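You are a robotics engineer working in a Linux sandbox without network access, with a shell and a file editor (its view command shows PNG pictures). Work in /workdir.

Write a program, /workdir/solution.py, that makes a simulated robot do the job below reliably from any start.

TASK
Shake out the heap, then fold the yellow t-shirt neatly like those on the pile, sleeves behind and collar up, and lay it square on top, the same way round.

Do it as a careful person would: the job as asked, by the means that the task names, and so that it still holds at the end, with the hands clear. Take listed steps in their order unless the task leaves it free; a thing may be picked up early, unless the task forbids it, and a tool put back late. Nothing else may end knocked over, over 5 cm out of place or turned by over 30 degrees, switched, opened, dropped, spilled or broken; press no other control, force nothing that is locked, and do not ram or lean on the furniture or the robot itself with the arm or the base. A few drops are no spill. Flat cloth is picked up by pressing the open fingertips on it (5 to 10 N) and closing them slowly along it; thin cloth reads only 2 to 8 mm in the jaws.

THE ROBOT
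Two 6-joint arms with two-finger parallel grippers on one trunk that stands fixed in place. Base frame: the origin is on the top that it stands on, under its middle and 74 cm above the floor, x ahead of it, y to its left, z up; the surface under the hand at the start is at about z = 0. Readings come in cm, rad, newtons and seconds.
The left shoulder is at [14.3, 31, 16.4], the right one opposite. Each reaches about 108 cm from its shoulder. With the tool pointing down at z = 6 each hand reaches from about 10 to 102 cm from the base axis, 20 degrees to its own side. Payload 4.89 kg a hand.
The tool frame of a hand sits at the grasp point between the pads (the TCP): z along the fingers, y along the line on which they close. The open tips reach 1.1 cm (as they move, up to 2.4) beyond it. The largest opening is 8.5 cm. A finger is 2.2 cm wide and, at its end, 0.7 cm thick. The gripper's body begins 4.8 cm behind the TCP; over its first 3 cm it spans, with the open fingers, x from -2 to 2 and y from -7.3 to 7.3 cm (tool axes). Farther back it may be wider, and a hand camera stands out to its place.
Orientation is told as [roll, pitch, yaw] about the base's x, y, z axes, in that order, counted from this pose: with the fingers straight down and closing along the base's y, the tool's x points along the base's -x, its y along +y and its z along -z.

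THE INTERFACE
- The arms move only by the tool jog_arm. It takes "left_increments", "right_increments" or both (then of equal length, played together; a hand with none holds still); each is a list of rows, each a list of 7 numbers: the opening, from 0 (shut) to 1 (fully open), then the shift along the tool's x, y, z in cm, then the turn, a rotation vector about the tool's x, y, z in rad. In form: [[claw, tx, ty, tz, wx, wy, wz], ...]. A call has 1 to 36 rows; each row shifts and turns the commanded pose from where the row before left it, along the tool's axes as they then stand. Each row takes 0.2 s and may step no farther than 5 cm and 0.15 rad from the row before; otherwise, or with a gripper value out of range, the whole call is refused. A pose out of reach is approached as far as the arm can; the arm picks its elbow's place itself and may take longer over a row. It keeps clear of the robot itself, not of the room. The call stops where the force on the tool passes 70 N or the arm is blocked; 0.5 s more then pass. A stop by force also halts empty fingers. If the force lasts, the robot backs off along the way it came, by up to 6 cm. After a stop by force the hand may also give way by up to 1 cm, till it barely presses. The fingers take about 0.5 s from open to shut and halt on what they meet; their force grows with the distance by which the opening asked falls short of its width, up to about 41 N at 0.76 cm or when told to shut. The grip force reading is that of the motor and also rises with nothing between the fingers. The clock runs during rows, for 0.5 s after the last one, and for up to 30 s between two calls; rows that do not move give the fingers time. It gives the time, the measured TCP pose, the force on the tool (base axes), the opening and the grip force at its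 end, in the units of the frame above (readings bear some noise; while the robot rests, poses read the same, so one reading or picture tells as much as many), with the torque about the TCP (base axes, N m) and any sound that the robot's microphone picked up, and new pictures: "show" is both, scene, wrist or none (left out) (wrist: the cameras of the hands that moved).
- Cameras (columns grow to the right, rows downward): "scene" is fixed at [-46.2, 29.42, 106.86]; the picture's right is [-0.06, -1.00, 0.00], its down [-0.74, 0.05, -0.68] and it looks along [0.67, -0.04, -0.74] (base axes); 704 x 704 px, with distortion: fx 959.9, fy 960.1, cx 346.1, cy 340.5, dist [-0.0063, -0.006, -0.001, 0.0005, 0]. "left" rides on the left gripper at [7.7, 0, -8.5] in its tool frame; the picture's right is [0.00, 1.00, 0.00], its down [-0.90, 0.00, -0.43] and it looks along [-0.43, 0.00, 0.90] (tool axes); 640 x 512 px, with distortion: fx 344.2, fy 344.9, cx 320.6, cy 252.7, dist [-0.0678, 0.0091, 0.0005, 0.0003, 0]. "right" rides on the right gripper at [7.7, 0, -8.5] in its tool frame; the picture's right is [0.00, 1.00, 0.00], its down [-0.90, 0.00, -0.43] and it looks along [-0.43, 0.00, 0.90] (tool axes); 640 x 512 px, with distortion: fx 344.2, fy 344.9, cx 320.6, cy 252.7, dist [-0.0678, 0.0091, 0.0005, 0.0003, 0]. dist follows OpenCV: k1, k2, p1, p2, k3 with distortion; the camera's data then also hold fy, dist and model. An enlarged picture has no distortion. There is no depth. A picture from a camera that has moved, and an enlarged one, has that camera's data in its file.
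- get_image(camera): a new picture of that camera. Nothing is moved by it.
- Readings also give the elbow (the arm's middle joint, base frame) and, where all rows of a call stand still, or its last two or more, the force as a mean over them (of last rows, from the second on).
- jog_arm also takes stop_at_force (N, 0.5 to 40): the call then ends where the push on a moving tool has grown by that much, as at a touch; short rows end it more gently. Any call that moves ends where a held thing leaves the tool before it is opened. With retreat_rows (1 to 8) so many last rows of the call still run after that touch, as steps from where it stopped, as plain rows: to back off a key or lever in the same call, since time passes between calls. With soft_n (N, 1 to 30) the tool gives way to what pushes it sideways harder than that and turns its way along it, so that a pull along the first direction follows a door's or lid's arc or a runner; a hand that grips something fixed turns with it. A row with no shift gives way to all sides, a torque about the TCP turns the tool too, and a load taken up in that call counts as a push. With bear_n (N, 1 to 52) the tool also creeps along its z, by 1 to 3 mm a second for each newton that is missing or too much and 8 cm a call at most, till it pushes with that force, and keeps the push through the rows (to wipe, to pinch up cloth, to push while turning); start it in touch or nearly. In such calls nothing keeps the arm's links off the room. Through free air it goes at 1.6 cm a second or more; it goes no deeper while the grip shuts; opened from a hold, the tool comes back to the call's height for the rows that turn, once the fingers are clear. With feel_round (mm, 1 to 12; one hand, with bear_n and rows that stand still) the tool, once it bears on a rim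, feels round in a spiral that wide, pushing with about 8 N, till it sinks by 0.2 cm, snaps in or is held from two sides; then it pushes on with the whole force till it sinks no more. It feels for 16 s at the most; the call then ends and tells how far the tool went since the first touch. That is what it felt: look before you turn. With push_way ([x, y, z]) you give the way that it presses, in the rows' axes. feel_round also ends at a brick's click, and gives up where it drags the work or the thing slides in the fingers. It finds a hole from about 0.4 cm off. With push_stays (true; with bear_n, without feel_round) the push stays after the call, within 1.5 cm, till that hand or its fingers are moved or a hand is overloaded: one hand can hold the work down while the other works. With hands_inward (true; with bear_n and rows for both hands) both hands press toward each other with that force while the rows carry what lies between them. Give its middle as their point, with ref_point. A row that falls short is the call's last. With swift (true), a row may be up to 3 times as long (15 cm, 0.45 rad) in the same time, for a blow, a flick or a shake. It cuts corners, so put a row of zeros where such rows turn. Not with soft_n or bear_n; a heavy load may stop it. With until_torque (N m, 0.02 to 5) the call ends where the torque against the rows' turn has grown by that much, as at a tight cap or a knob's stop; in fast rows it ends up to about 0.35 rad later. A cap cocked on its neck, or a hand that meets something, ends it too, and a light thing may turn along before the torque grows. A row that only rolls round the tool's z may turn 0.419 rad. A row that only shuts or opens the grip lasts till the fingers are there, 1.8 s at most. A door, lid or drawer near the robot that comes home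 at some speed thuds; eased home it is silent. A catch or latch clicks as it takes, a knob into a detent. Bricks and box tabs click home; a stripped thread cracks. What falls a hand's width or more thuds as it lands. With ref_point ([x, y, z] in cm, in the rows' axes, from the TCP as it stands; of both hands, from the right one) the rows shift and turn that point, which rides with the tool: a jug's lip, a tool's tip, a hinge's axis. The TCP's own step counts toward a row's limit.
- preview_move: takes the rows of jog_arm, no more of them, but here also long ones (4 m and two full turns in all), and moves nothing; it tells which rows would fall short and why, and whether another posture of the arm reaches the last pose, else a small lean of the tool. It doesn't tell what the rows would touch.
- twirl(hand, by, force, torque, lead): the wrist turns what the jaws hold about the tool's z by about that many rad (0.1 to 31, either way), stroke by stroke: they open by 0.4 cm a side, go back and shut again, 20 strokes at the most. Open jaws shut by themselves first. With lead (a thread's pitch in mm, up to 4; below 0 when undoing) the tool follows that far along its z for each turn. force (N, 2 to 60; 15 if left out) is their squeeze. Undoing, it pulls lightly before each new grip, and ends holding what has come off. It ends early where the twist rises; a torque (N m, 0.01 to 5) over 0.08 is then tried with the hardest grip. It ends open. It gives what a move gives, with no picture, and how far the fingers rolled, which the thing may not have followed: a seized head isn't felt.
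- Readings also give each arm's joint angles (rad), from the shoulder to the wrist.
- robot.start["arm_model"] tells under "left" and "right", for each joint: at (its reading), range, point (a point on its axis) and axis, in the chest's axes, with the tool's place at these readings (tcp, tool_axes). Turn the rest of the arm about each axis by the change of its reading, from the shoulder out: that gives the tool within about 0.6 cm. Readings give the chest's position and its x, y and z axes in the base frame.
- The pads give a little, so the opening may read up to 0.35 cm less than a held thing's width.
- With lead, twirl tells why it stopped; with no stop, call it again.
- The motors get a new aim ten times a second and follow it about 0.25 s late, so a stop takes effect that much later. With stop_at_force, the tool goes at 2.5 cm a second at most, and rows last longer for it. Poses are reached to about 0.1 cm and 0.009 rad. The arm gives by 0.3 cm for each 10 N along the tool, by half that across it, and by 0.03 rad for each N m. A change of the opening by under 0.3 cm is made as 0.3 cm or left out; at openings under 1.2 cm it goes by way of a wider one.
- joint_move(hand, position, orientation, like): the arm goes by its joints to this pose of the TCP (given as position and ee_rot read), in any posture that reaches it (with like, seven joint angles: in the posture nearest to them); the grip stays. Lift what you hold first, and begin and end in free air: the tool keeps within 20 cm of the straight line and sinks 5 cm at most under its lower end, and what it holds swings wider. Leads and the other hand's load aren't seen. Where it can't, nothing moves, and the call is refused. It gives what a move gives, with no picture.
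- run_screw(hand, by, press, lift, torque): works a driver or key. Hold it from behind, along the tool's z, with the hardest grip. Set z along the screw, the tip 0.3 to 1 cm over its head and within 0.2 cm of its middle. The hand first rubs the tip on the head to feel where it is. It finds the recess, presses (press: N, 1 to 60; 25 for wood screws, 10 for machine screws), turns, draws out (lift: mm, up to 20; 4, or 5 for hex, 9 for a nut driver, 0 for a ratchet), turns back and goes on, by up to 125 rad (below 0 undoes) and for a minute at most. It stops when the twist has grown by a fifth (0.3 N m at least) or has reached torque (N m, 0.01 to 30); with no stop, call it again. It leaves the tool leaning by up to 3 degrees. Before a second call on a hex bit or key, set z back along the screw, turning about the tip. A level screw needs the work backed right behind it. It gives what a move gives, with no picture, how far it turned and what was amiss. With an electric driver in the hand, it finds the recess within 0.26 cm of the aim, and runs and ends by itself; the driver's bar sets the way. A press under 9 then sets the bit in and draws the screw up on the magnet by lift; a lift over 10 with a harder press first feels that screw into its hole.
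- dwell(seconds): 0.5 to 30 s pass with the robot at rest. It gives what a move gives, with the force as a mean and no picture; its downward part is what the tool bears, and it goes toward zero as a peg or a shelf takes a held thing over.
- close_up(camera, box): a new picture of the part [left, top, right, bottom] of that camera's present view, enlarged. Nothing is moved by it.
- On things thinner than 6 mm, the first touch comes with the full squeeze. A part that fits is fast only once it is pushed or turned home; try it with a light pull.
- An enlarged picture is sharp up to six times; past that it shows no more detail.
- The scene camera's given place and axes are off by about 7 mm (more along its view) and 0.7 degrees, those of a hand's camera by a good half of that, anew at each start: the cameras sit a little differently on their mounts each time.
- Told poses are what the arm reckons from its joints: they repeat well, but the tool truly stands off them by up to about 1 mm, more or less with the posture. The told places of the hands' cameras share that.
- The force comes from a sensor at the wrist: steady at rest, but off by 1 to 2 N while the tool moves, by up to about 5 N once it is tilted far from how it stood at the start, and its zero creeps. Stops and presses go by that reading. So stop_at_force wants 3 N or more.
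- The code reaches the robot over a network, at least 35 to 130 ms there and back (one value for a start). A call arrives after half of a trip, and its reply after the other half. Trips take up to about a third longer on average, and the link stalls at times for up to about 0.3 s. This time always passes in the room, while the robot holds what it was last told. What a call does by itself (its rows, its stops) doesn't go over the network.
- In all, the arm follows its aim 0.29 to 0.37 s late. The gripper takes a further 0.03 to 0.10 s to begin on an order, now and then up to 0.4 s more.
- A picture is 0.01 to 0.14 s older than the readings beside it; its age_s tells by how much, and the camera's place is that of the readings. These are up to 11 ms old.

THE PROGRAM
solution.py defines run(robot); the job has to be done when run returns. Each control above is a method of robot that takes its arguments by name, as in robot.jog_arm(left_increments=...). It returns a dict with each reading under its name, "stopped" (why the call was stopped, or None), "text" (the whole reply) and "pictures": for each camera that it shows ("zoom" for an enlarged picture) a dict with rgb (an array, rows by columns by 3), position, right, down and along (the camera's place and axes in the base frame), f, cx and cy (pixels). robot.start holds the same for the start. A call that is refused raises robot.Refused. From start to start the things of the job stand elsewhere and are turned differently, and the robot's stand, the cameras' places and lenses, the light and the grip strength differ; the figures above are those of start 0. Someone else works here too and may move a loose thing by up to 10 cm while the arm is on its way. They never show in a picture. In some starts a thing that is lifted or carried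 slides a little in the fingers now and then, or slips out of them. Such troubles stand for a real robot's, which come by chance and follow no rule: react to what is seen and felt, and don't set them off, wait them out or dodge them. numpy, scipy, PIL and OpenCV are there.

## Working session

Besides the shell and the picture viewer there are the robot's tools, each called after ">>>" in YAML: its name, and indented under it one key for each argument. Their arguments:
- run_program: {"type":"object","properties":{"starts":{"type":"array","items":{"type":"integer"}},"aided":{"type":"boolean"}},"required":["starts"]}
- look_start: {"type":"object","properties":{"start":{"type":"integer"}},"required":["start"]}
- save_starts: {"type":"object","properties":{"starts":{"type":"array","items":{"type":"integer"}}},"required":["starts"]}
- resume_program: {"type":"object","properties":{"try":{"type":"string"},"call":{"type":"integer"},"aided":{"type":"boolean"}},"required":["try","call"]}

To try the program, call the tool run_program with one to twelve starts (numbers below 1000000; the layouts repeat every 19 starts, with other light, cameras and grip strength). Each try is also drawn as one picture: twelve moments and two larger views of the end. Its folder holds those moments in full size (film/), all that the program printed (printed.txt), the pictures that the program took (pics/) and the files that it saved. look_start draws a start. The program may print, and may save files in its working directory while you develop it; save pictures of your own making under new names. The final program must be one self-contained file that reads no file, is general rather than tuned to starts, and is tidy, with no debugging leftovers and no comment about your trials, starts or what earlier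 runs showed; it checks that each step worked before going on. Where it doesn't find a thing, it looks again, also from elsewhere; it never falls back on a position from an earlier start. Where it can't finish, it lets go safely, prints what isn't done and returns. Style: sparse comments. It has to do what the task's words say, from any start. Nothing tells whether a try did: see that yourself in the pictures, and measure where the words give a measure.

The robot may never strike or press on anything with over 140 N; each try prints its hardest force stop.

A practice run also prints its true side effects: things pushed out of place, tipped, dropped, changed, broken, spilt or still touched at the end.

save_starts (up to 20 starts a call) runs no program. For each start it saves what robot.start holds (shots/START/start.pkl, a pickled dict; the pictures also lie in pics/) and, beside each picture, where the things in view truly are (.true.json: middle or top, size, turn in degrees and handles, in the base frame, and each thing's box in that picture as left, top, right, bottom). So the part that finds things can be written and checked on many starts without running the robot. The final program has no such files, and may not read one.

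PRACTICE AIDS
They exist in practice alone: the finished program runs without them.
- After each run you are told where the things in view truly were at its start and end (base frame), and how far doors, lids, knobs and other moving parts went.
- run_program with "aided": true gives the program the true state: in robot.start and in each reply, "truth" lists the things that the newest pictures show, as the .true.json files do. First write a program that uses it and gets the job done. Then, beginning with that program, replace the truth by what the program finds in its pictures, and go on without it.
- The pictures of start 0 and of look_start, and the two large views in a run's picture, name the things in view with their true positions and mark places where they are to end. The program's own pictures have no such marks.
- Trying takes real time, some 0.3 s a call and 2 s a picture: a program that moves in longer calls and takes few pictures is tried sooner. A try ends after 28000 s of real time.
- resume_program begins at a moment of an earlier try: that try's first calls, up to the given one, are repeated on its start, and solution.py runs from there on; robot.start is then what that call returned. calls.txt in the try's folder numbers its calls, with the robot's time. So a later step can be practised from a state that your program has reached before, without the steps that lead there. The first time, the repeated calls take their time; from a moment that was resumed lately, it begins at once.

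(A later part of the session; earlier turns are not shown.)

```bash
cd /workdir; cat src/a_motion.py; cat src/dbg.py
```

```text
"""Shakes out a heaped t-shirt, folds it and lays it on the pile. Lengths in cm, base frame."""
from itertools import chain, permutations, product

import cv2
import numpy as np
from scipy import ndimage
from scipy.optimize import least_squares
from scipy.spatial.transform import Rotation
from scipy.stats import theilslopes

HANDS = ("left", "right")
OTHER = {"left": "right", "right": "left"}
UP = np.array([0.0, 0.0, 1.0])
DOWN = np.diag([-1.0, 1.0, -1.0])
FULL_OPENING = 8.5


class Trouble(Exception):
    pass


def vec(*values):
    return np.array(values, float)


def at(xy, z):
    return vec(xy[0], xy[1], z)


def unit(v):
    return v / np.maximum(np.linalg.norm(v, axis=-1, keepdims=True), 1e-9)


def perp(v):
    return vec(-v[1], v[0])


def heading(v):
    return float(np.degrees(np.arctan2(v[1], v[0])))


def direction(degrees):
    return vec(np.cos(np.radians(degrees)), np.sin(np.radians(degrees)))


def wrap(degrees, period=360.0):
    return (degrees + period / 2) % period - period / 2


def spin(axis, angle):
    return cv2.Rodrigues(np.asarray(axis, float) * angle)[0]


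def rotvec(R):
    return Rotation.from_matrix(R).as_rotvec()


def tool(yaw=0.0, lean=0.0, roll=0.0):
    """Tool axes: fingers down, leaning by `lean` degrees towards the heading `yaw`, closing across it."""
    return Rotation.from_euler("xyz", [roll, -lean, yaw], degrees=True).as_matrix() @ DOWN


def tipped(R, way, degrees):
    """The same tool with its fingers swung towards the level direction `way`."""
    return spin(np.cross(-UP, at(unit(way), 0)), np.radians(degrees)) @ R


def blend(a, b, t):
    return a[0] + (b[0] - a[0]) * t, turned(a[1], b[1], t), b[2]


def tips(p, R, claw=0.0):
    """The pose that puts the shut fingertips at p."""
    return p - 2.4 * R[:, 2], R, claw


def turned(R, Q, t):
    return spin(rotvec(Q @ R.T), t) @ R


def tip_reach(opening):
    """How far the fingertips stand beyond the TCP."""
    return np.sqrt(5.7 ** 2 - (opening / 2 - 0.6) ** 2) - 3.3


# ---------------------------------------------------------------- arm model

class Arm:
    """Kinematics and a capsule outline of one arm, for many joint settings at once."""
    JOINTS = [0, 1, 3, 4, 5, 6]
    # base, shoulder, upper arm, elbow, forearm, three wrist links, palm, camera, sensor box, knuckles, fingertips
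    RADII = vec(7.2, 6.2, 5.4, 6.0, 4.2, 4.2, 4.2, 4.2, 2.2, 2.2, 2.0, 1.3, 1.0)
    # The room that the robot keeps between the hand's parts and the arm's base, and between them and the forearm.
    GUARD, FOREARM_GUARD = vec(1.0, 1.0, 3.0, 1.3, 2.0, 0.0, 3.2), vec(0.0, 4.0, 0.0, 0.0, 0.0)

    def __init__(self, model, chest):
        self.zero = np.array(model["at"])[self.JOINTS]
        self.limits = np.array(model["range"])[self.JOINTS]
        self.points = np.array(model["point"])[self.JOINTS] + chest
        self.axes = np.array([unit(a) for a in np.array(model["axis"])[self.JOINTS]])
        self.skew = np.array([np.cross(np.eye(3), a) for a in self.axes])
        self.tcp = np.array(model["tcp"]) + chest
        self.tool = Rotation.from_matrix(np.array(model["tool_axes"]).T).as_matrix()

    def forward(self, q):
        angle = (q - self.zero)[..., None, None]
        turns = np.eye(3) + np.sin(angle) * self.skew + (1 - np.cos(angle)) * (self.skew @ self.skew)
        R, t, points, axes = np.eye(3), np.zeros((len(q), 3)), np.zeros((len(q), 6, 3)), np.zeros((len(q), 6, 3))
        for i in range(6):
            points[:, i], axes[:, i] = R @ self.points[i] + t, R @ self.axes[i]
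            R = R @ turns[:, i]
            t = points[:, i] - R @ self.points[i]
        return R @ self.tcp + t, R @ self.tool, points, axes

    def inverse(self, p, R, q):
        for _ in range(10):
            x, Q, points, axes = self.forward(q)
            miss = np.hstack([p - x, 10 * np.cross(Q, R, axis=1).sum(2)])
            if np.abs(miss).max() < 0.1:
                break
            J = np.dstack([np.cross(axes, x[:, None] - points), 20 * axes])
            step = (J @ np.linalg.solve(J.transpose(0, 2, 1) @ J + np.eye(6), miss[..., None]))[..., 0]
            q = np.clip(q + step / np.maximum(1, np.abs(step).max(1, keepdims=True) / 0.4), *self.limits.T)
        return q, np.linalg.norm(miss, axis=1)

    def links(self, q, claw):
        x, R, P, _ = self.forward(q)
        X, Y, Z = R.transpose(2, 0, 1)
        P, claw = P.transpose(1, 0, 2), np.reshape(claw, (-1, 1))
        inward = unit(P[1] - P[0])
        elbow, palm, heel = P[2] + 13.1 * inward, (3.6 + 1.6 * claw) * Y, (1.5 + 4.0 * claw) * Y
        return np.array([(P[0] - 16 * UP, P[0] + UP), (P[0], P[1] + 1.5 * inward), (P[1], elbow),
                         (elbow + 1.5 * inward, P[2]), (P[2], P[3]), (P[3] - 1.8 * inward, P[4]),
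                         (P[4] - 1.8 * unit(P[5] - P[4]), P[5]), (P[5] - 1.8 * Z, x - 14 * Z),
                         (x - 7 * Z - palm, x - 7 * Z + palm),
                         (x - 12 * Z + 3 * X, x - 10.5 * Z + 9.5 * X),
                         (x - 9.5 * Z - 4.5 * X, x - 13 * Z - 4.5 * X),
                         (x - 3.3 * Z - heel, x - 3.3 * Z + heel), (x - 4.3 * claw * Y, x + 4.3 * claw * Y)]).transpose(2, 0, 1, 3)


MAST = np.array([[(0, 0, 0), (0, 0, 3)], [(-6, 0, 11), (6, 0, 11)], [(-2, 0, 10), (-16, 0, 70)]], float)
MAST_RADII = vec(5.5, 3.0, 2.5)


def gap(A, ra, B, rb):
    """Least distance between two sets of capsules, for each leading index."""
    def dot(u, v):
        return np.einsum("...k,...k", u, v)
    a, b = (A[..., 1, :] - A[..., 0, :])[..., :, None, :], (B[..., 1, :] - B[..., 0, :])[..., None, :, :]
    r = A[..., :, None, 0, :] - B[..., None, :, 0, :]
    aa, bb, ab, ar, br = dot(a, a) + 1e-6, dot(b, b) + 1e-6, dot(a, b), dot(a, r), dot(b, r)
    s = np.clip((ab * br - ar * bb) / (aa * bb - ab * ab), 0, 1)
    t = np.clip((ab * s + br) / bb, 0, 1)
    s = np.clip((ab * t - ar) / aa, 0, 1)
    return (np.linalg.norm(r + s[..., None] * a - t[..., None] * b, axis=-1) - ra[:, None] - rb).min((-1, -2))


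# ---------------------------------------------------------------- moving

READY = {"left": (vec(40, 26, 32), tool(-20, -5), None), "right": (vec(40, -18, 32), tool(20, -5), None)}


class Hands:
    def __init__(self, robot):
        self.robot = robot
        self.now = robot.start
        if "arm_model" not in self.now:  #dbg
            self.now = dict(self.now, arm_model=pickle.load(open("/workdir/shots/14/start.pkl", "rb"))["arm_model"])  #dbg
        chest = vec(*self.now["chest position"])
        self.arms = {h: Arm(self.now["arm_model"][h], chest) for h in HANDS}
        self.claw = {h: float(np.clip(self.width(h) / FULL_OPENING, 0, 1)) for h in HANDS}
        self.walls, self.pile = vec(99, 99), None
        self.snags = {h: [] for h in HANDS}

    def holds(self, hand):
        return self.claw[hand] == 0 and self.width(hand) > 0.11

    def width(self, hand):
        return self.now[hand + "_width"]

    def force(self, hand):
        return vec(*self.now[hand + "_force"])

    def position(self, hand):
        return vec(*self.now[hand + "_position"])

    def axes(self, hand):
        return Rotation.from_euler("xyz", self.now[hand + "_ee_rot"]).as_matrix() @ DOWN

    def pose(self, hand):
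        return self.position(hand), self.axes(hand), self.claw[hand]

    def backed(self, hand, distance):
        """The way point that lies so far back along the fingers."""
        return (self.position(hand) - distance * self.axes(hand)[:, 2],)

    def joints(self, hand):
        return vec(*self.now[hand + "_joint angles"])[Arm.JOINTS]

    def room(self, links):
        """Clearance of one arm from the walls, the table, the pile, the mast and itself."""
        r = Arm.RADII
        pile = np.full(len(links), 99.0)
        if self.pile:
            points = links[:, 1:, :1] + np.linspace(0, 1, 5)[:, None] * (links[:, 1:, 1:] - links[:, 1:, :1])
            pile = (self.pile.outside(points) - r[1:, None]).min((1, 2))
        x, y = self.walls + (-1.5, 1.2)
        rails = np.array([[(*end, z), (x, y, z)] for end in ((x, -90), (-50, y)) for z in (13, 17)])
        walls = np.minimum((self.walls + (-1, 1.5) - links[:, 2:, :, :2] - r[2:, None, None]).min((1, 2, 3)),
                           gap(links[:, 2:], r[2:], rails, np.full(4, 3.0)))
        return np.min([pile, walls, 4 * walls - 1.5, gap(links[:, 2:], r[2:], MAST, MAST_RADII),
                       (links[:, 3:11, :, 2] - r[3:11, None]).min((1, 2)) + 1.5,
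                       gap(links[:, 6:], r[6:] + Arm.GUARD, links[:, :3], r[:3]),
                       gap(links[:, 8:], r[8:] + Arm.FOREARM_GUARD, links[:, 4:5], r[4:5])], 0)

    def follow(self, hand, paths, lead=0):
        """The arm's links along equally long paths, and each path's own clearance (far below zero when out of reach)."""
        arm = self.arms[hand]
        P, R, claw = (np.array([[pose[k] for pose in path] for path in paths]) for k in range(3))
        q = np.tile(self.joints(hand), (len(paths), 1))
        p0, R0, _ = self.pose(hand)
        turn = Rotation.from_matrix(R[:, 0] @ R0.T).as_rotvec()
        for k in np.arange(1, lead) / lead:
            q, _ = arm.inverse(p0 + k * (P[:, 0] - p0), Rotation.from_rotvec(k * turn).as_matrix() @ R0, q)
        settings, misses = [], []
        for i in range(P.shape[1]):
            q, miss = arm.inverse(P[:, i], R[:, i], q)
            settings.append(q)
            misses.append(miss)
        q, miss = np.stack(settings, 1).reshape(-1, 6), np.stack(misses, 1).ravel()
        links = arm.links(q, claw.ravel())
        slack = np.c_[q - arm.limits[:, 0], arm.limits[:, 1] - q, q[:, 2] - 0.15, 2.66 - q[:, 2], np.abs(np.sin(q[:, 4])) - 0.15].min(1)
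        for snag in self.snags[hand]:
            slack = np.minimum(slack, np.abs(q - snag).max(1) / 2 - 0.15)
        room = np.where(miss > 0.5, -20 - miss, np.minimum(self.room(links), 2 + 20 * slack))
        return links.reshape(*claw.shape, *links.shape[1:]), room.reshape(claw.shape).min(1)

    @staticmethod
    def apart(one, other):
        return gap(one, Arm.RADII, other, Arm.RADII).min(-1) - 3

    def clearance(self, paths):
        followed = {h: self.follow(h, [paths.get(h) or [self.pose(h)]]) for h in HANDS}
        return min(*(followed[h][1][0] for h in paths), self.apart(followed["left"][0], followed["right"][0])[0])

    def choose(self, options, enough=2.0):
        """Of each hand's (cost, way) options, those that are cheap and leave room; also how much room."""
        def penalty(room):
            return 2 * np.maximum(0, enough - room) + 6 * np.maximum(0, 0.6 - room)

        ranked = []
        for h, choices in options.items():
            cost = np.array([choice[0] for choice in choices])
            links, room = self.follow(h, [choice[1] for choice in choices], lead=5)
            if len(options) == 1:
                room = np.minimum(room, self.apart(links, self.follow(OTHER[h], [[self.pose(OTHER[h])]])[0]))
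            cost = cost + penalty(room)
            order = np.argsort(cost)[:60]
            ranked.append((order, cost[order], links[order], room[order]))
        picks = np.indices([len(entry[0]) for entry in ranked]).reshape(len(ranked), -1)
        cost = sum(entry[1][pick] for entry, pick in zip(ranked, picks))
        room = np.min([entry[3][pick] for entry, pick in zip(ranked, picks)], 0)
        unchecked = np.full(len(room), len(ranked) > 1)
        while unchecked[np.argmin(cost)]:
            order = np.argsort(cost)
            batch = order[unchecked[order]][:30]
            apart = self.apart(*(entry[2][pick[batch]] for entry, pick in zip(ranked, picks)))
            cost[batch] += penalty(apart)
            room[batch], unchecked[batch] = np.minimum(room[batch], apart), False
        best = np.argmin(cost)
        print("    choose: room %.1f cost %.1f" % (room[best], cost[best]))  #dbg
        return {h: options[h][entry[0][pick[best]]][1] for h, entry, pick in zip(options, ranked, picks)}, room[best]

    def trace(self, ways, step=4.8, turn=0.145, start=None):
        """Rows of poses through way points (position, axes, claw); what is left out stays as it was."""
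        last = {h: self.pose(h) for h in ways} | (start or {})
        paths = {h: [] for h in ways}
        for i in range(max(map(len, ways.values()))):
            goal, rows = {}, 1
            for h, way in ways.items():
                given = (*way[i], None, None) if i < len(way) else (None,) * 3
                goal[h] = tuple(last[h][k] if given[k] is None else given[k] for k in range(3))
                rows = max(rows, np.linalg.norm(goal[h][0] - last[h][0]) / (step[i] if np.ndim(step) else step),
                           np.linalg.norm(rotvec(goal[h][1] @ last[h][1].T)) / turn)
            rows = int(np.ceil(rows))
            for h in ways:
                paths[h] += [blend(last[h], goal[h], k / rows) for k in range(1, rows + 1)]
            last = goal
        return paths

    def play(self, paths, **options):
        """Runs the rows; tells whether the hands got to their end. A hand that is pushed hard or loses its cloth is trouble."""
        rows = max(map(len, paths.values()))
        holders = [h for h in HANDS if self.holds(h) and all(pose[2] == 0 for pose in paths.get(h, []))]
        most = 3 if options.get("swift") else 1
        for part in np.array_split(np.arange(rows), int(np.ceil(rows / 35))):
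            increments = {}
            for h, path in paths.items():
                p, R, _ = self.pose(h)
                increments[h + "_increments"] = table = []
                for i in part:
                    target, axes, self.claw[h] = path[min(i, len(path) - 1)]
                    shift, turn = R.T @ (target - p), rotvec(R.T @ axes)
                    shift *= min(1, 4.99 * most / max(np.linalg.norm(shift), 1e-9))
                    turn *= min(1, 0.1495 * most / max(np.linalg.norm(turn), 1e-9))
                    table.append([float(v) for v in (self.claw[h], *shift, *turn)])
                    p, R = p + R @ shift, R @ spin(turn, 1)
            self.now = self.robot.jog_arm(**increments, **options)
            stopped = self.now["stopped"]
            if stopped: print("stopped:", stopped[:150])  #dbg
            if stopped and "force" in stopped and "stop_at_force" not in options:
                raise Trouble("a hand ran into something")
            if not all(self.holds(h) for h in holders):
                raise Trouble("the shirt slipped out of a hand")
            if stopped:
                return False
        off = max(np.linalg.norm(self.position(h) - path[-1][0]) for h, path in paths.items())
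        if off > 1.5 and "bear_n" not in options: print("fell short", round(off, 1), self.now.get("text", "")[:300])  #dbg
        return off < 1.5 or "bear_n" in options

    def go(self, ways, step=4.8):
        """Steadily through way points; where an arm is held up twice, back along them."""
        paths = self.trace(ways, step)
        room = self.clearance(paths)
        if room < 1.0: print("  tight", round(room, 1), why(self, paths))  #dbg
        if room < min(-1.5, self.clearance({h: [self.pose(h)] for h in ways}) - 1):
            raise Trouble("no clear way for the arms")
        before, done = {h: self.pose(h) for h in ways}, 0
        for _ in range(2):
            if self.play({h: path[done:] for h, path in paths.items()}):
                return
            off = sum(np.linalg.norm([pose[0] - self.position(h) for pose in path], axis=1) for h, path in paths.items())
            if off[-1] < 3:
                return
            done = int(np.argmin(off))
        self.note_snags({h: path[-1] for h, path in paths.items()})
        self.play({h: [(*pose[:2], self.claw[h]) for pose in path[:done][::-1] + [before[h]]] for h, path in paths.items()})
        raise Trouble("an arm was held up")

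    def note_snags(self, goals):
        """Remembers the postures in which arms were held up, so that later ways keep off them."""
        for h, goal in goals.items():
            if np.linalg.norm(self.position(h) - goal[0]) > 1.5:
                self.snags[h].append(self.joints(h))

    def route(self, goals):
        """Legs to one pose for each hand: straight, one hand after the other, or by a detour."""
        routes = [[goals]]
        if len(goals) > 1:
            routes += [[{h: goals[h]} for h in order] for order in (HANDS, HANDS[::-1])]
        routes += [[{h: READY[h] for h in via}, {h: goals.get(h, self.pose(h)) for h in {*goals, *via}}] for via in (HANDS[:1], HANDS[1:], HANDS)]
        routes += [[{h: READY[h]} for h in order] + [{h: goals.get(h, self.pose(h)) for h in HANDS}] for order in (HANDS, HANDS[::-1])]
        enough, best = min(2.0, self.clearance({h: [self.pose(h)] for h in goals}) - 0.3), None
        for legs in routes:
            paths = self.trace({h: [leg.get(h, (None,)) for leg in legs] for h in HANDS if any(h in leg for leg in legs)}, 8, 0.3)
            room = self.clearance(paths)
            if not best or room > best[0] + 0.3:
                best = room, legs
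                worst = paths  #dbg
            if room >= min(enough, self.clearance({h: path[-1:] for h, path in paths.items()}) - 0.3):
                break
        if best[0] < 1: print("  tight travel", round(best[0], 1), why(self, worst))  #dbg
        if best[0] < min(-1.5, enough - 1):
            raise Trouble("no clear way for the arms")
        return best[1]

    def travel(self, goals):
        """Quickly through free air; where an arm is held up, back a little and by another way."""
        for _ in range(3):
            for leg in self.route(goals):
                before = {h: self.pose(h) for h in leg}
                ways = {h: [goal] for h, goal in leg.items()}
                if not (self.play(self.trace(ways, 9, 0.3), swift=True) or self.play(self.trace(ways))):
                    break
            else:
                return
            self.note_snags(leg)
            self.play(self.trace({h: [blend(self.pose(h), pose, 0.3)] for h, pose in before.items()}))
            self.play(self.trace({h: [blend(self.pose(h), READY[h], 0.5)] for h in before}))
        raise Trouble("an arm was held up")

    def picture(self, camera, box=None):
        if box is None:
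            reply = self.robot.get_image(camera=camera)
        else:
            reply = self.robot.close_up(camera=camera, box=[int(v) for v in box])
        self.truth = reply.get("truth")  #dbg
        return reply["pictures"][camera if box is None else "zoom"]


import pickle, time
T0 = time.time()
COUNT = [0]
def euler(R): return Rotation.from_matrix(R @ DOWN).as_euler("xyz", degrees=True).round(0)
def note(H, tag):
    L = H.now
    print(f"[{time.time()-T0:.0f}|{L['time_s']:.0f}] {tag}", *[f"{h[0]}{np.round(L[h+'_position'],1).tolist()} F{L[h+'_force']} w{L[h+'_width']}" for h in HANDS])
def tell(H):
    for t in H.truth or []:
        if t["name"].startswith("yellow"):
            print("    truth H", t["own_corners"][:2], "S", t["own_corners"][2:], "N", t["neck"], "open", t["lies_open"], "top", t["top_z"], *(("box", t["corners"]) if t["lies_open"] < 0.33 and t["centre"][2] > 6 else ()))
        if t["name"].startswith("folded blue") and t["centre"] != getattr(H, "blue", None):
            H.blue = t["centre"]; print("    truth blue", t["centre"], t["yaw"] + 90)
def keep(H, shape, tag):
    if not shape: return
    COUNT[0] += 1
    plan = shape.plan
    name = f"v{COUNT[0]:02d}_{tag}"
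    pickle.dump(dict(plan.picture, truth=H.truth, walls=H.walls), open(name + ".pkl", "wb"))
    im = np.clip(plan.colour * 190, 0, 255).astype(np.uint8)[..., ::-1].copy()
    cv2.polylines(im, [plan.pixel(shape.outline).round().astype(np.int32)], True, (0, 160, 0), 1)
    if H.pile:
        box = H.pile.frame.place(np.array([(1, 1), (1, -1), (-1, -1), (-1, 1)]) * (H.pile.length / 2, H.pile.width / 2))
        cv2.polylines(im, [plan.pixel(plan.lowered(box, plan.z if tag == "end" else H.pile.top)).round().astype(np.int32)], True, (255, 0, 255), 1)
    for t in H.truth or []:
        if t["name"].startswith("yellow"):
            for s, p in zip("HHSSN", t["own_corners"] + [t["neck"]]):
                u = plan.pixel(np.array(p[:2])).round().astype(int)
                cv2.circle(im, tuple(u.tolist()), 2, (255, 0, 0), -1); cv2.putText(im, s, tuple((u + 3).tolist()), 0, 0.45, (255, 0, 0), 1)
    cv2.imwrite(name + ".png", im[30:450, 160:780])
    print(f"  {name} area {shape.area:.0f}"); tell(H)
def why(H, paths):
    N = "base sh up el fore w1 w2 w3 palm cam box heel tips".split(); r = Arm.RADII; best = (99,)
    x, y = H.walls + (-1.5, 1.2)
    rails = np.array([[(*end, z), (x, y, z)] for end in ((x, -90), (-50, y)) for z in (13, 17)])
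    F = {h: H.follow(h, [paths.get(h) or [H.pose(h)]]) for h in HANDS}
    def see(g, *tag):
        nonlocal best
        i = int(np.argmin(g))
        if g[i] < best[0]: best = (round(float(g[i]), 1), *tag, i)
    for h in paths:
        L = F[h][0][0]
        for k in range(1, 13):
            see((H.walls + (-1, 1.5) - L[:, k, :, :2] - r[k]).min((1, 2)), h, "wall", N[k]); see(gap(L[:, k:k+1], r[k:k+1], rails, np.full(4, 3.0)), h, "rail", N[k]); see(gap(L[:, k:k+1], r[k:k+1], MAST, MAST_RADII), h, "mast", N[k])
            if H.pile: see((H.pile.outside(L[:, k, :1] + np.linspace(0, 1, 5)[:, None] * (L[:, k, 1:] - L[:, k, :1])) - r[k]).min(1), h, "pile", N[k])
            if 3 <= k < 11: see((L[:, k, :, 2] - r[k]).min(1) + 1.5, h, "table", N[k])
            if k >= 6: see(gap(L[:, k:k+1], r[k:k+1] + Arm.GUARD[k - 6], L[:, :3], r[:3]), h, "own", N[k])
            if k >= 8: see(gap(L[:, k:k+1], r[k:k+1] + Arm.FOREARM_GUARD[k - 8], L[:, 4:5], r[4:5]), h, "ownfore", N[k])
        see(F[h][1] + 0.05, h, "joint/reach")
    A, B = F["left"][0][0], F["right"][0][0]
    if H.apart(A, B) < best[0]:
        for a in range(13):
            for b in range(13):
                see(gap(A[:, a:a+1], r[a:a+1], B[:, b:b+1], r[b:b+1]) - 3, "arms", N[a] + "-" + N[b])
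    return best
```

```bash
cd /workdir; sed -n 305,445p src/c_job.py
```

```text
            options[h] = []
            for (first, x), yaw, last in product(((-25, 25), (-25, 28), (-10, 31)), (30, 10), (25, 10)):
                near = tipped(tool(-30 * s), (1, 0), first)
                way = [(vec(x, y - 3, 37), near, 0), (vec(x + 2, y - 3, 30), near, 0), (vec(end, y, 3.5), tipped(tool(-yaw * s), (1, 0), last), 0)]
                way.insert(2, blend(way[1], way[2], 0.7))
                options[h].append(((x - 25) / 2 + abs(yaw - 30) / 40 + abs(last - 25) / 30, way, None))
        H.go(self.plan(options, 1.5)[0])
        note(H, "across")  #dbg
        self.laid = np.array([H.position(h)[:2] for h in HANDS])

    def shake_out(self, hand):
        """From the corner that this hand holds to the lowest one, till the two lie far apart; then out onto the table."""
        for _ in range(3):
            if self.pass_on(hand, OTHER[hand]) > 46:
                break
            hand = OTHER[hand]
        self.lay_across()

    def lay_by_shoulders(self, shirt, ends, half):
        """Lifts the shirt by its shoulders, shakes it and draws it down with the collar near; tells whether they were in reach."""
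        H = self.hands

        def pose(s, x, z, lean=0, claw=0):
            return tips(vec(x, self.lane + s * (half - 0.5), z), tipped(tool(-90 * s, 0.4 * z * (s < 0)), (1, 0), lean), claw)

        options = {}
        for h, s in SIDE.items():
            inward = shirt.inward(ends[s], 3)
            options[h] = []
            for off, lean in product((0, -20, 20, -40, 40), (0, 15, -15, 30, -30)):
                grip = Grip(ends[s] + 0.9 * inward, tool(heading(inward) - 90 * s + off, lean), inward)
                options[h].append((abs(off) / 20 + abs(lean) / 25, grip.way() + [pose(s, 38, 48)], grip))
        try:
            grips = self.plan(options)[1]
        except Trouble:
            return False
        self.pinch(grips, force=7)
        length = HEM[0] + 2.4 - 0.58 * half
        far = min(H.walls[0] - 8, length + 14.5)
        H.go({h: [H.backed(h, 10), pose(s, 38, length + 8)] for h, s in SIDE.items()})
        self.shake(HANDS, 8)
        self.carry({h: [pose(s, far, length + 5, 25), pose(s, far, length + 1.5, 25), pose(s, 36, 21, -10), pose(s, 22, 5, -36), pose(s, 17.5, 1.8, -45),
                        pose(s, 17.5, 1.8, -45, 0.3), pose(s, 17.5, 4, -47, 0.3), pose(s, 24, 11, -40, 0.3)] for h, s in SIDE.items()}, 4.8)
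        return True

    def lay_by_hem(self, corners):
        """Lifts the shirt by its hem, shakes it and draws it out from the robot, so that collar and sleeves trail flat."""
        H = self.hands
        hem = Frame(corners[-1], -perp(corners[1] - corners[-1]))
        inset = max(2.0, (max(corners[1][0], corners[-1][0]) - H.walls[0] + 6.5) / hem.axis[0])

        def pose(s, x, z, lean, half=14.2, claw=0):
            return tips(vec(x, self.lane + s * half, z), tipped(tool(0, lean), (0, 1), 0.5 * z * (s < 0)), claw)

        options = {}
        for h, s in SIDE.items():
            centre = corners[s] - inset * hem.axis - 0.7 * s * hem.side
            grips = [(abs(off) / 20 + lean / 30, Grip(centre, tool(heading(hem.axis) + off, lean), -s * hem.side, 2.1))
                     for off, lean in product((0, 15, -15), (0, 15, 21, 27, 34))]
            options[h] = [(cost, grip.way(), grip) for cost, grip in grips]
        self.pinch(self.plan(options)[1])
        length, end = HEM[0] - inset, H.walls[0] - 3.5 - inset
        H.go({h: [H.backed(h, 10), pose(s, 36, length + 8, -10)] for h, s in SIDE.items()})
        self.shake(HANDS, 8)
        # The opened fingers brush outward, which lays the gripped corners flat.
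        self.carry({h: [pose(s, 17.5, length + 6, -28), pose(s, 18, length + 1.5, -28), pose(s, 36, 25, 0), pose(s, end - 3, 5, 28), pose(s, end, 1.5, 32),
                        pose(s, end, 1.5, 32, claw=0.3), pose(s, end, 1.5, 32, 18.5, 0.3), pose(s, end - 5, 9, 32, 18.5, 0.3)] for h, s in SIDE.items()}, 4.8)

    def spread(self, shirt, anew):
        """Works on the shirt till it lies flat on its front with the collar near; gives its shape and frame."""
        H, last = self.hands, []
        for turn in range(14):
            neck = shirt.area > 600 and find_neck(shirt)
            face_up = shoulders = None
            if neck:
                frame, side = neck
                a, b = frame.local(shirt.blots).T
                face_up = np.sum((a > 4) & (a < 22) & (np.abs(b) < 9)) > 8 * Plan.SCALE ** 2
                flat = not face_up and (last[-1:] == ["shoulders"] if turn else not anew) and lies_flat(shirt, frame)
                if flat and abs(heading(flat.axis)) < 7 and abs(flat.origin[1] - self.lane) < 4:
                    return shirt, flat
                shoulders = last[-1:] != ["shoulders"] and find_shoulders(shirt, frame, side)
            hem = last[-2:] != ["hem", "hem"] and find_hem(shirt)
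            if H.now["time_s"] > 430: raise Trouble("enough")  #dbg
            last.append(None)
            if face_up:
                # Which hand holds which sleeve decides the face that comes to lie up.
                side = side or -1
                hand = "left" if side < 0 else "right"
                self.take_corner(hand, shirt, -np.linalg.norm(shirt.outline - frame.place(mirrored(CUFF, side)), axis=1))
                self.shake_out(hand)
            elif shoulders and self.lay_by_shoulders(shirt, *shoulders):
                last[-1] = "shoulders"
            elif hem:
                self.lay_by_hem(hem)
                last[-1] = "hem"
            elif self.take_pair(shirt):
                self.lay_across()
            elif shirt.area < 340 or H.pile.outside(at(shirt.middle, 0)) < 2:
                self.pass_on(self.take_heap(shirt), "left", short=True)
                self.shake_out("left")
            else:
                self.take_corner("left", shirt, np.linalg.norm(shirt.outline - shirt.middle, axis=1) + 0.2 * shirt.outline[:, 1])
                self.shake_out("left")
            shirt = self.look()
        raise Trouble("the shirt would not lie flat")

    # ------------------------------------------------------------ folding

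    @staticmethod
    def turning(crease, s, edges, sleeve):
        """Options for taking the shirt's side at one of the (cost, place) edges and turning it over the crease."""
        out, options = s * crease.side, []
        tools = [(cost, R, 2.1) for cost, R in closing_along(out, (0, -20, 20, -40, 40), (0, -15, 15, -30, 30) if sleeve else (0, 15, 21, 27))]
        if sleeve:
            tools += [(cost + 3, R, 0.0) for cost, R in closing_along(crease.axis, (0,), (0, -20, 20))]
        low = (2.3 if sleeve else 1.6) + 0.8 * (s > 0)
        for (cost, R, sweep), (extra, edge) in product(tools, edges):
            grip = Grip(edge - (1.0 if sweep else 2.2) * out, R, -out, sweep, 1.2 if sleeve else 0.7)
            r = (grip.centre - crease.origin) @ out - sweep
            pivot = grip.centre - (sweep + r) * out
            r = max(r, 3.5)
            arc = [(r * u, 1.2 + r * z) for u, z in ((0.87, 0.42), (0.5, 0.8), (0, 1), (-0.38, 0.87), (-0.77, 0.5))]
            arc += [(-r - 0.3, low + 0.5), (-r, low)]
            for share in (1, 0.5, 0):
                way = [tips(at(pivot + u * out, z), tipped(R, out, share * roll)) for (u, z), roll in zip(arc, (-5, 0, 8, 16, 24, 32, 35))]
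                # The opened fingers brush on, which lays the gripped edge flat.
                way += [tips(at(pivot - (r + u) * out, low + z), way[-1][1], 0.3) for u, z in ((0, 0), (3, 0.5), (4, 8))]
                options.append((cost + (1 - share) * (1 if sleeve else 3) + extra, grip.way() + way, grip))
        return options

    def fold_side(self, shirt, frame, s):
        """Turns one side with its sleeve over; gives the crease. That runs inward, since the hem half widens again when it hangs."""
        H = self.hands
        a, b = frame.local(shirt.outline).T
        b = s * b
        end = min(np.median(a[(a > 35) & (np.abs(b) < 9)]) - 2.5, (H.walls[0] - 7.5 - frame.place((0, s * HEM[1]))[0]) / frame.axis[0])
        spots = [np.argmax(np.where(np.abs(a - station) < 1, b, -99)) for station in (10, 12.5, 15, 17.5)]
        # A sleeve that is turned far under would reach out beyond a wide crease.
        line = H.pile.width / 2 - np.clip(19.3 - b[spots[1]], 0.4, 1.1)
        top, bottom = frame.place([(12.5, s * line), (44, s * (H.pile.width / 2 - 2.6))])
```

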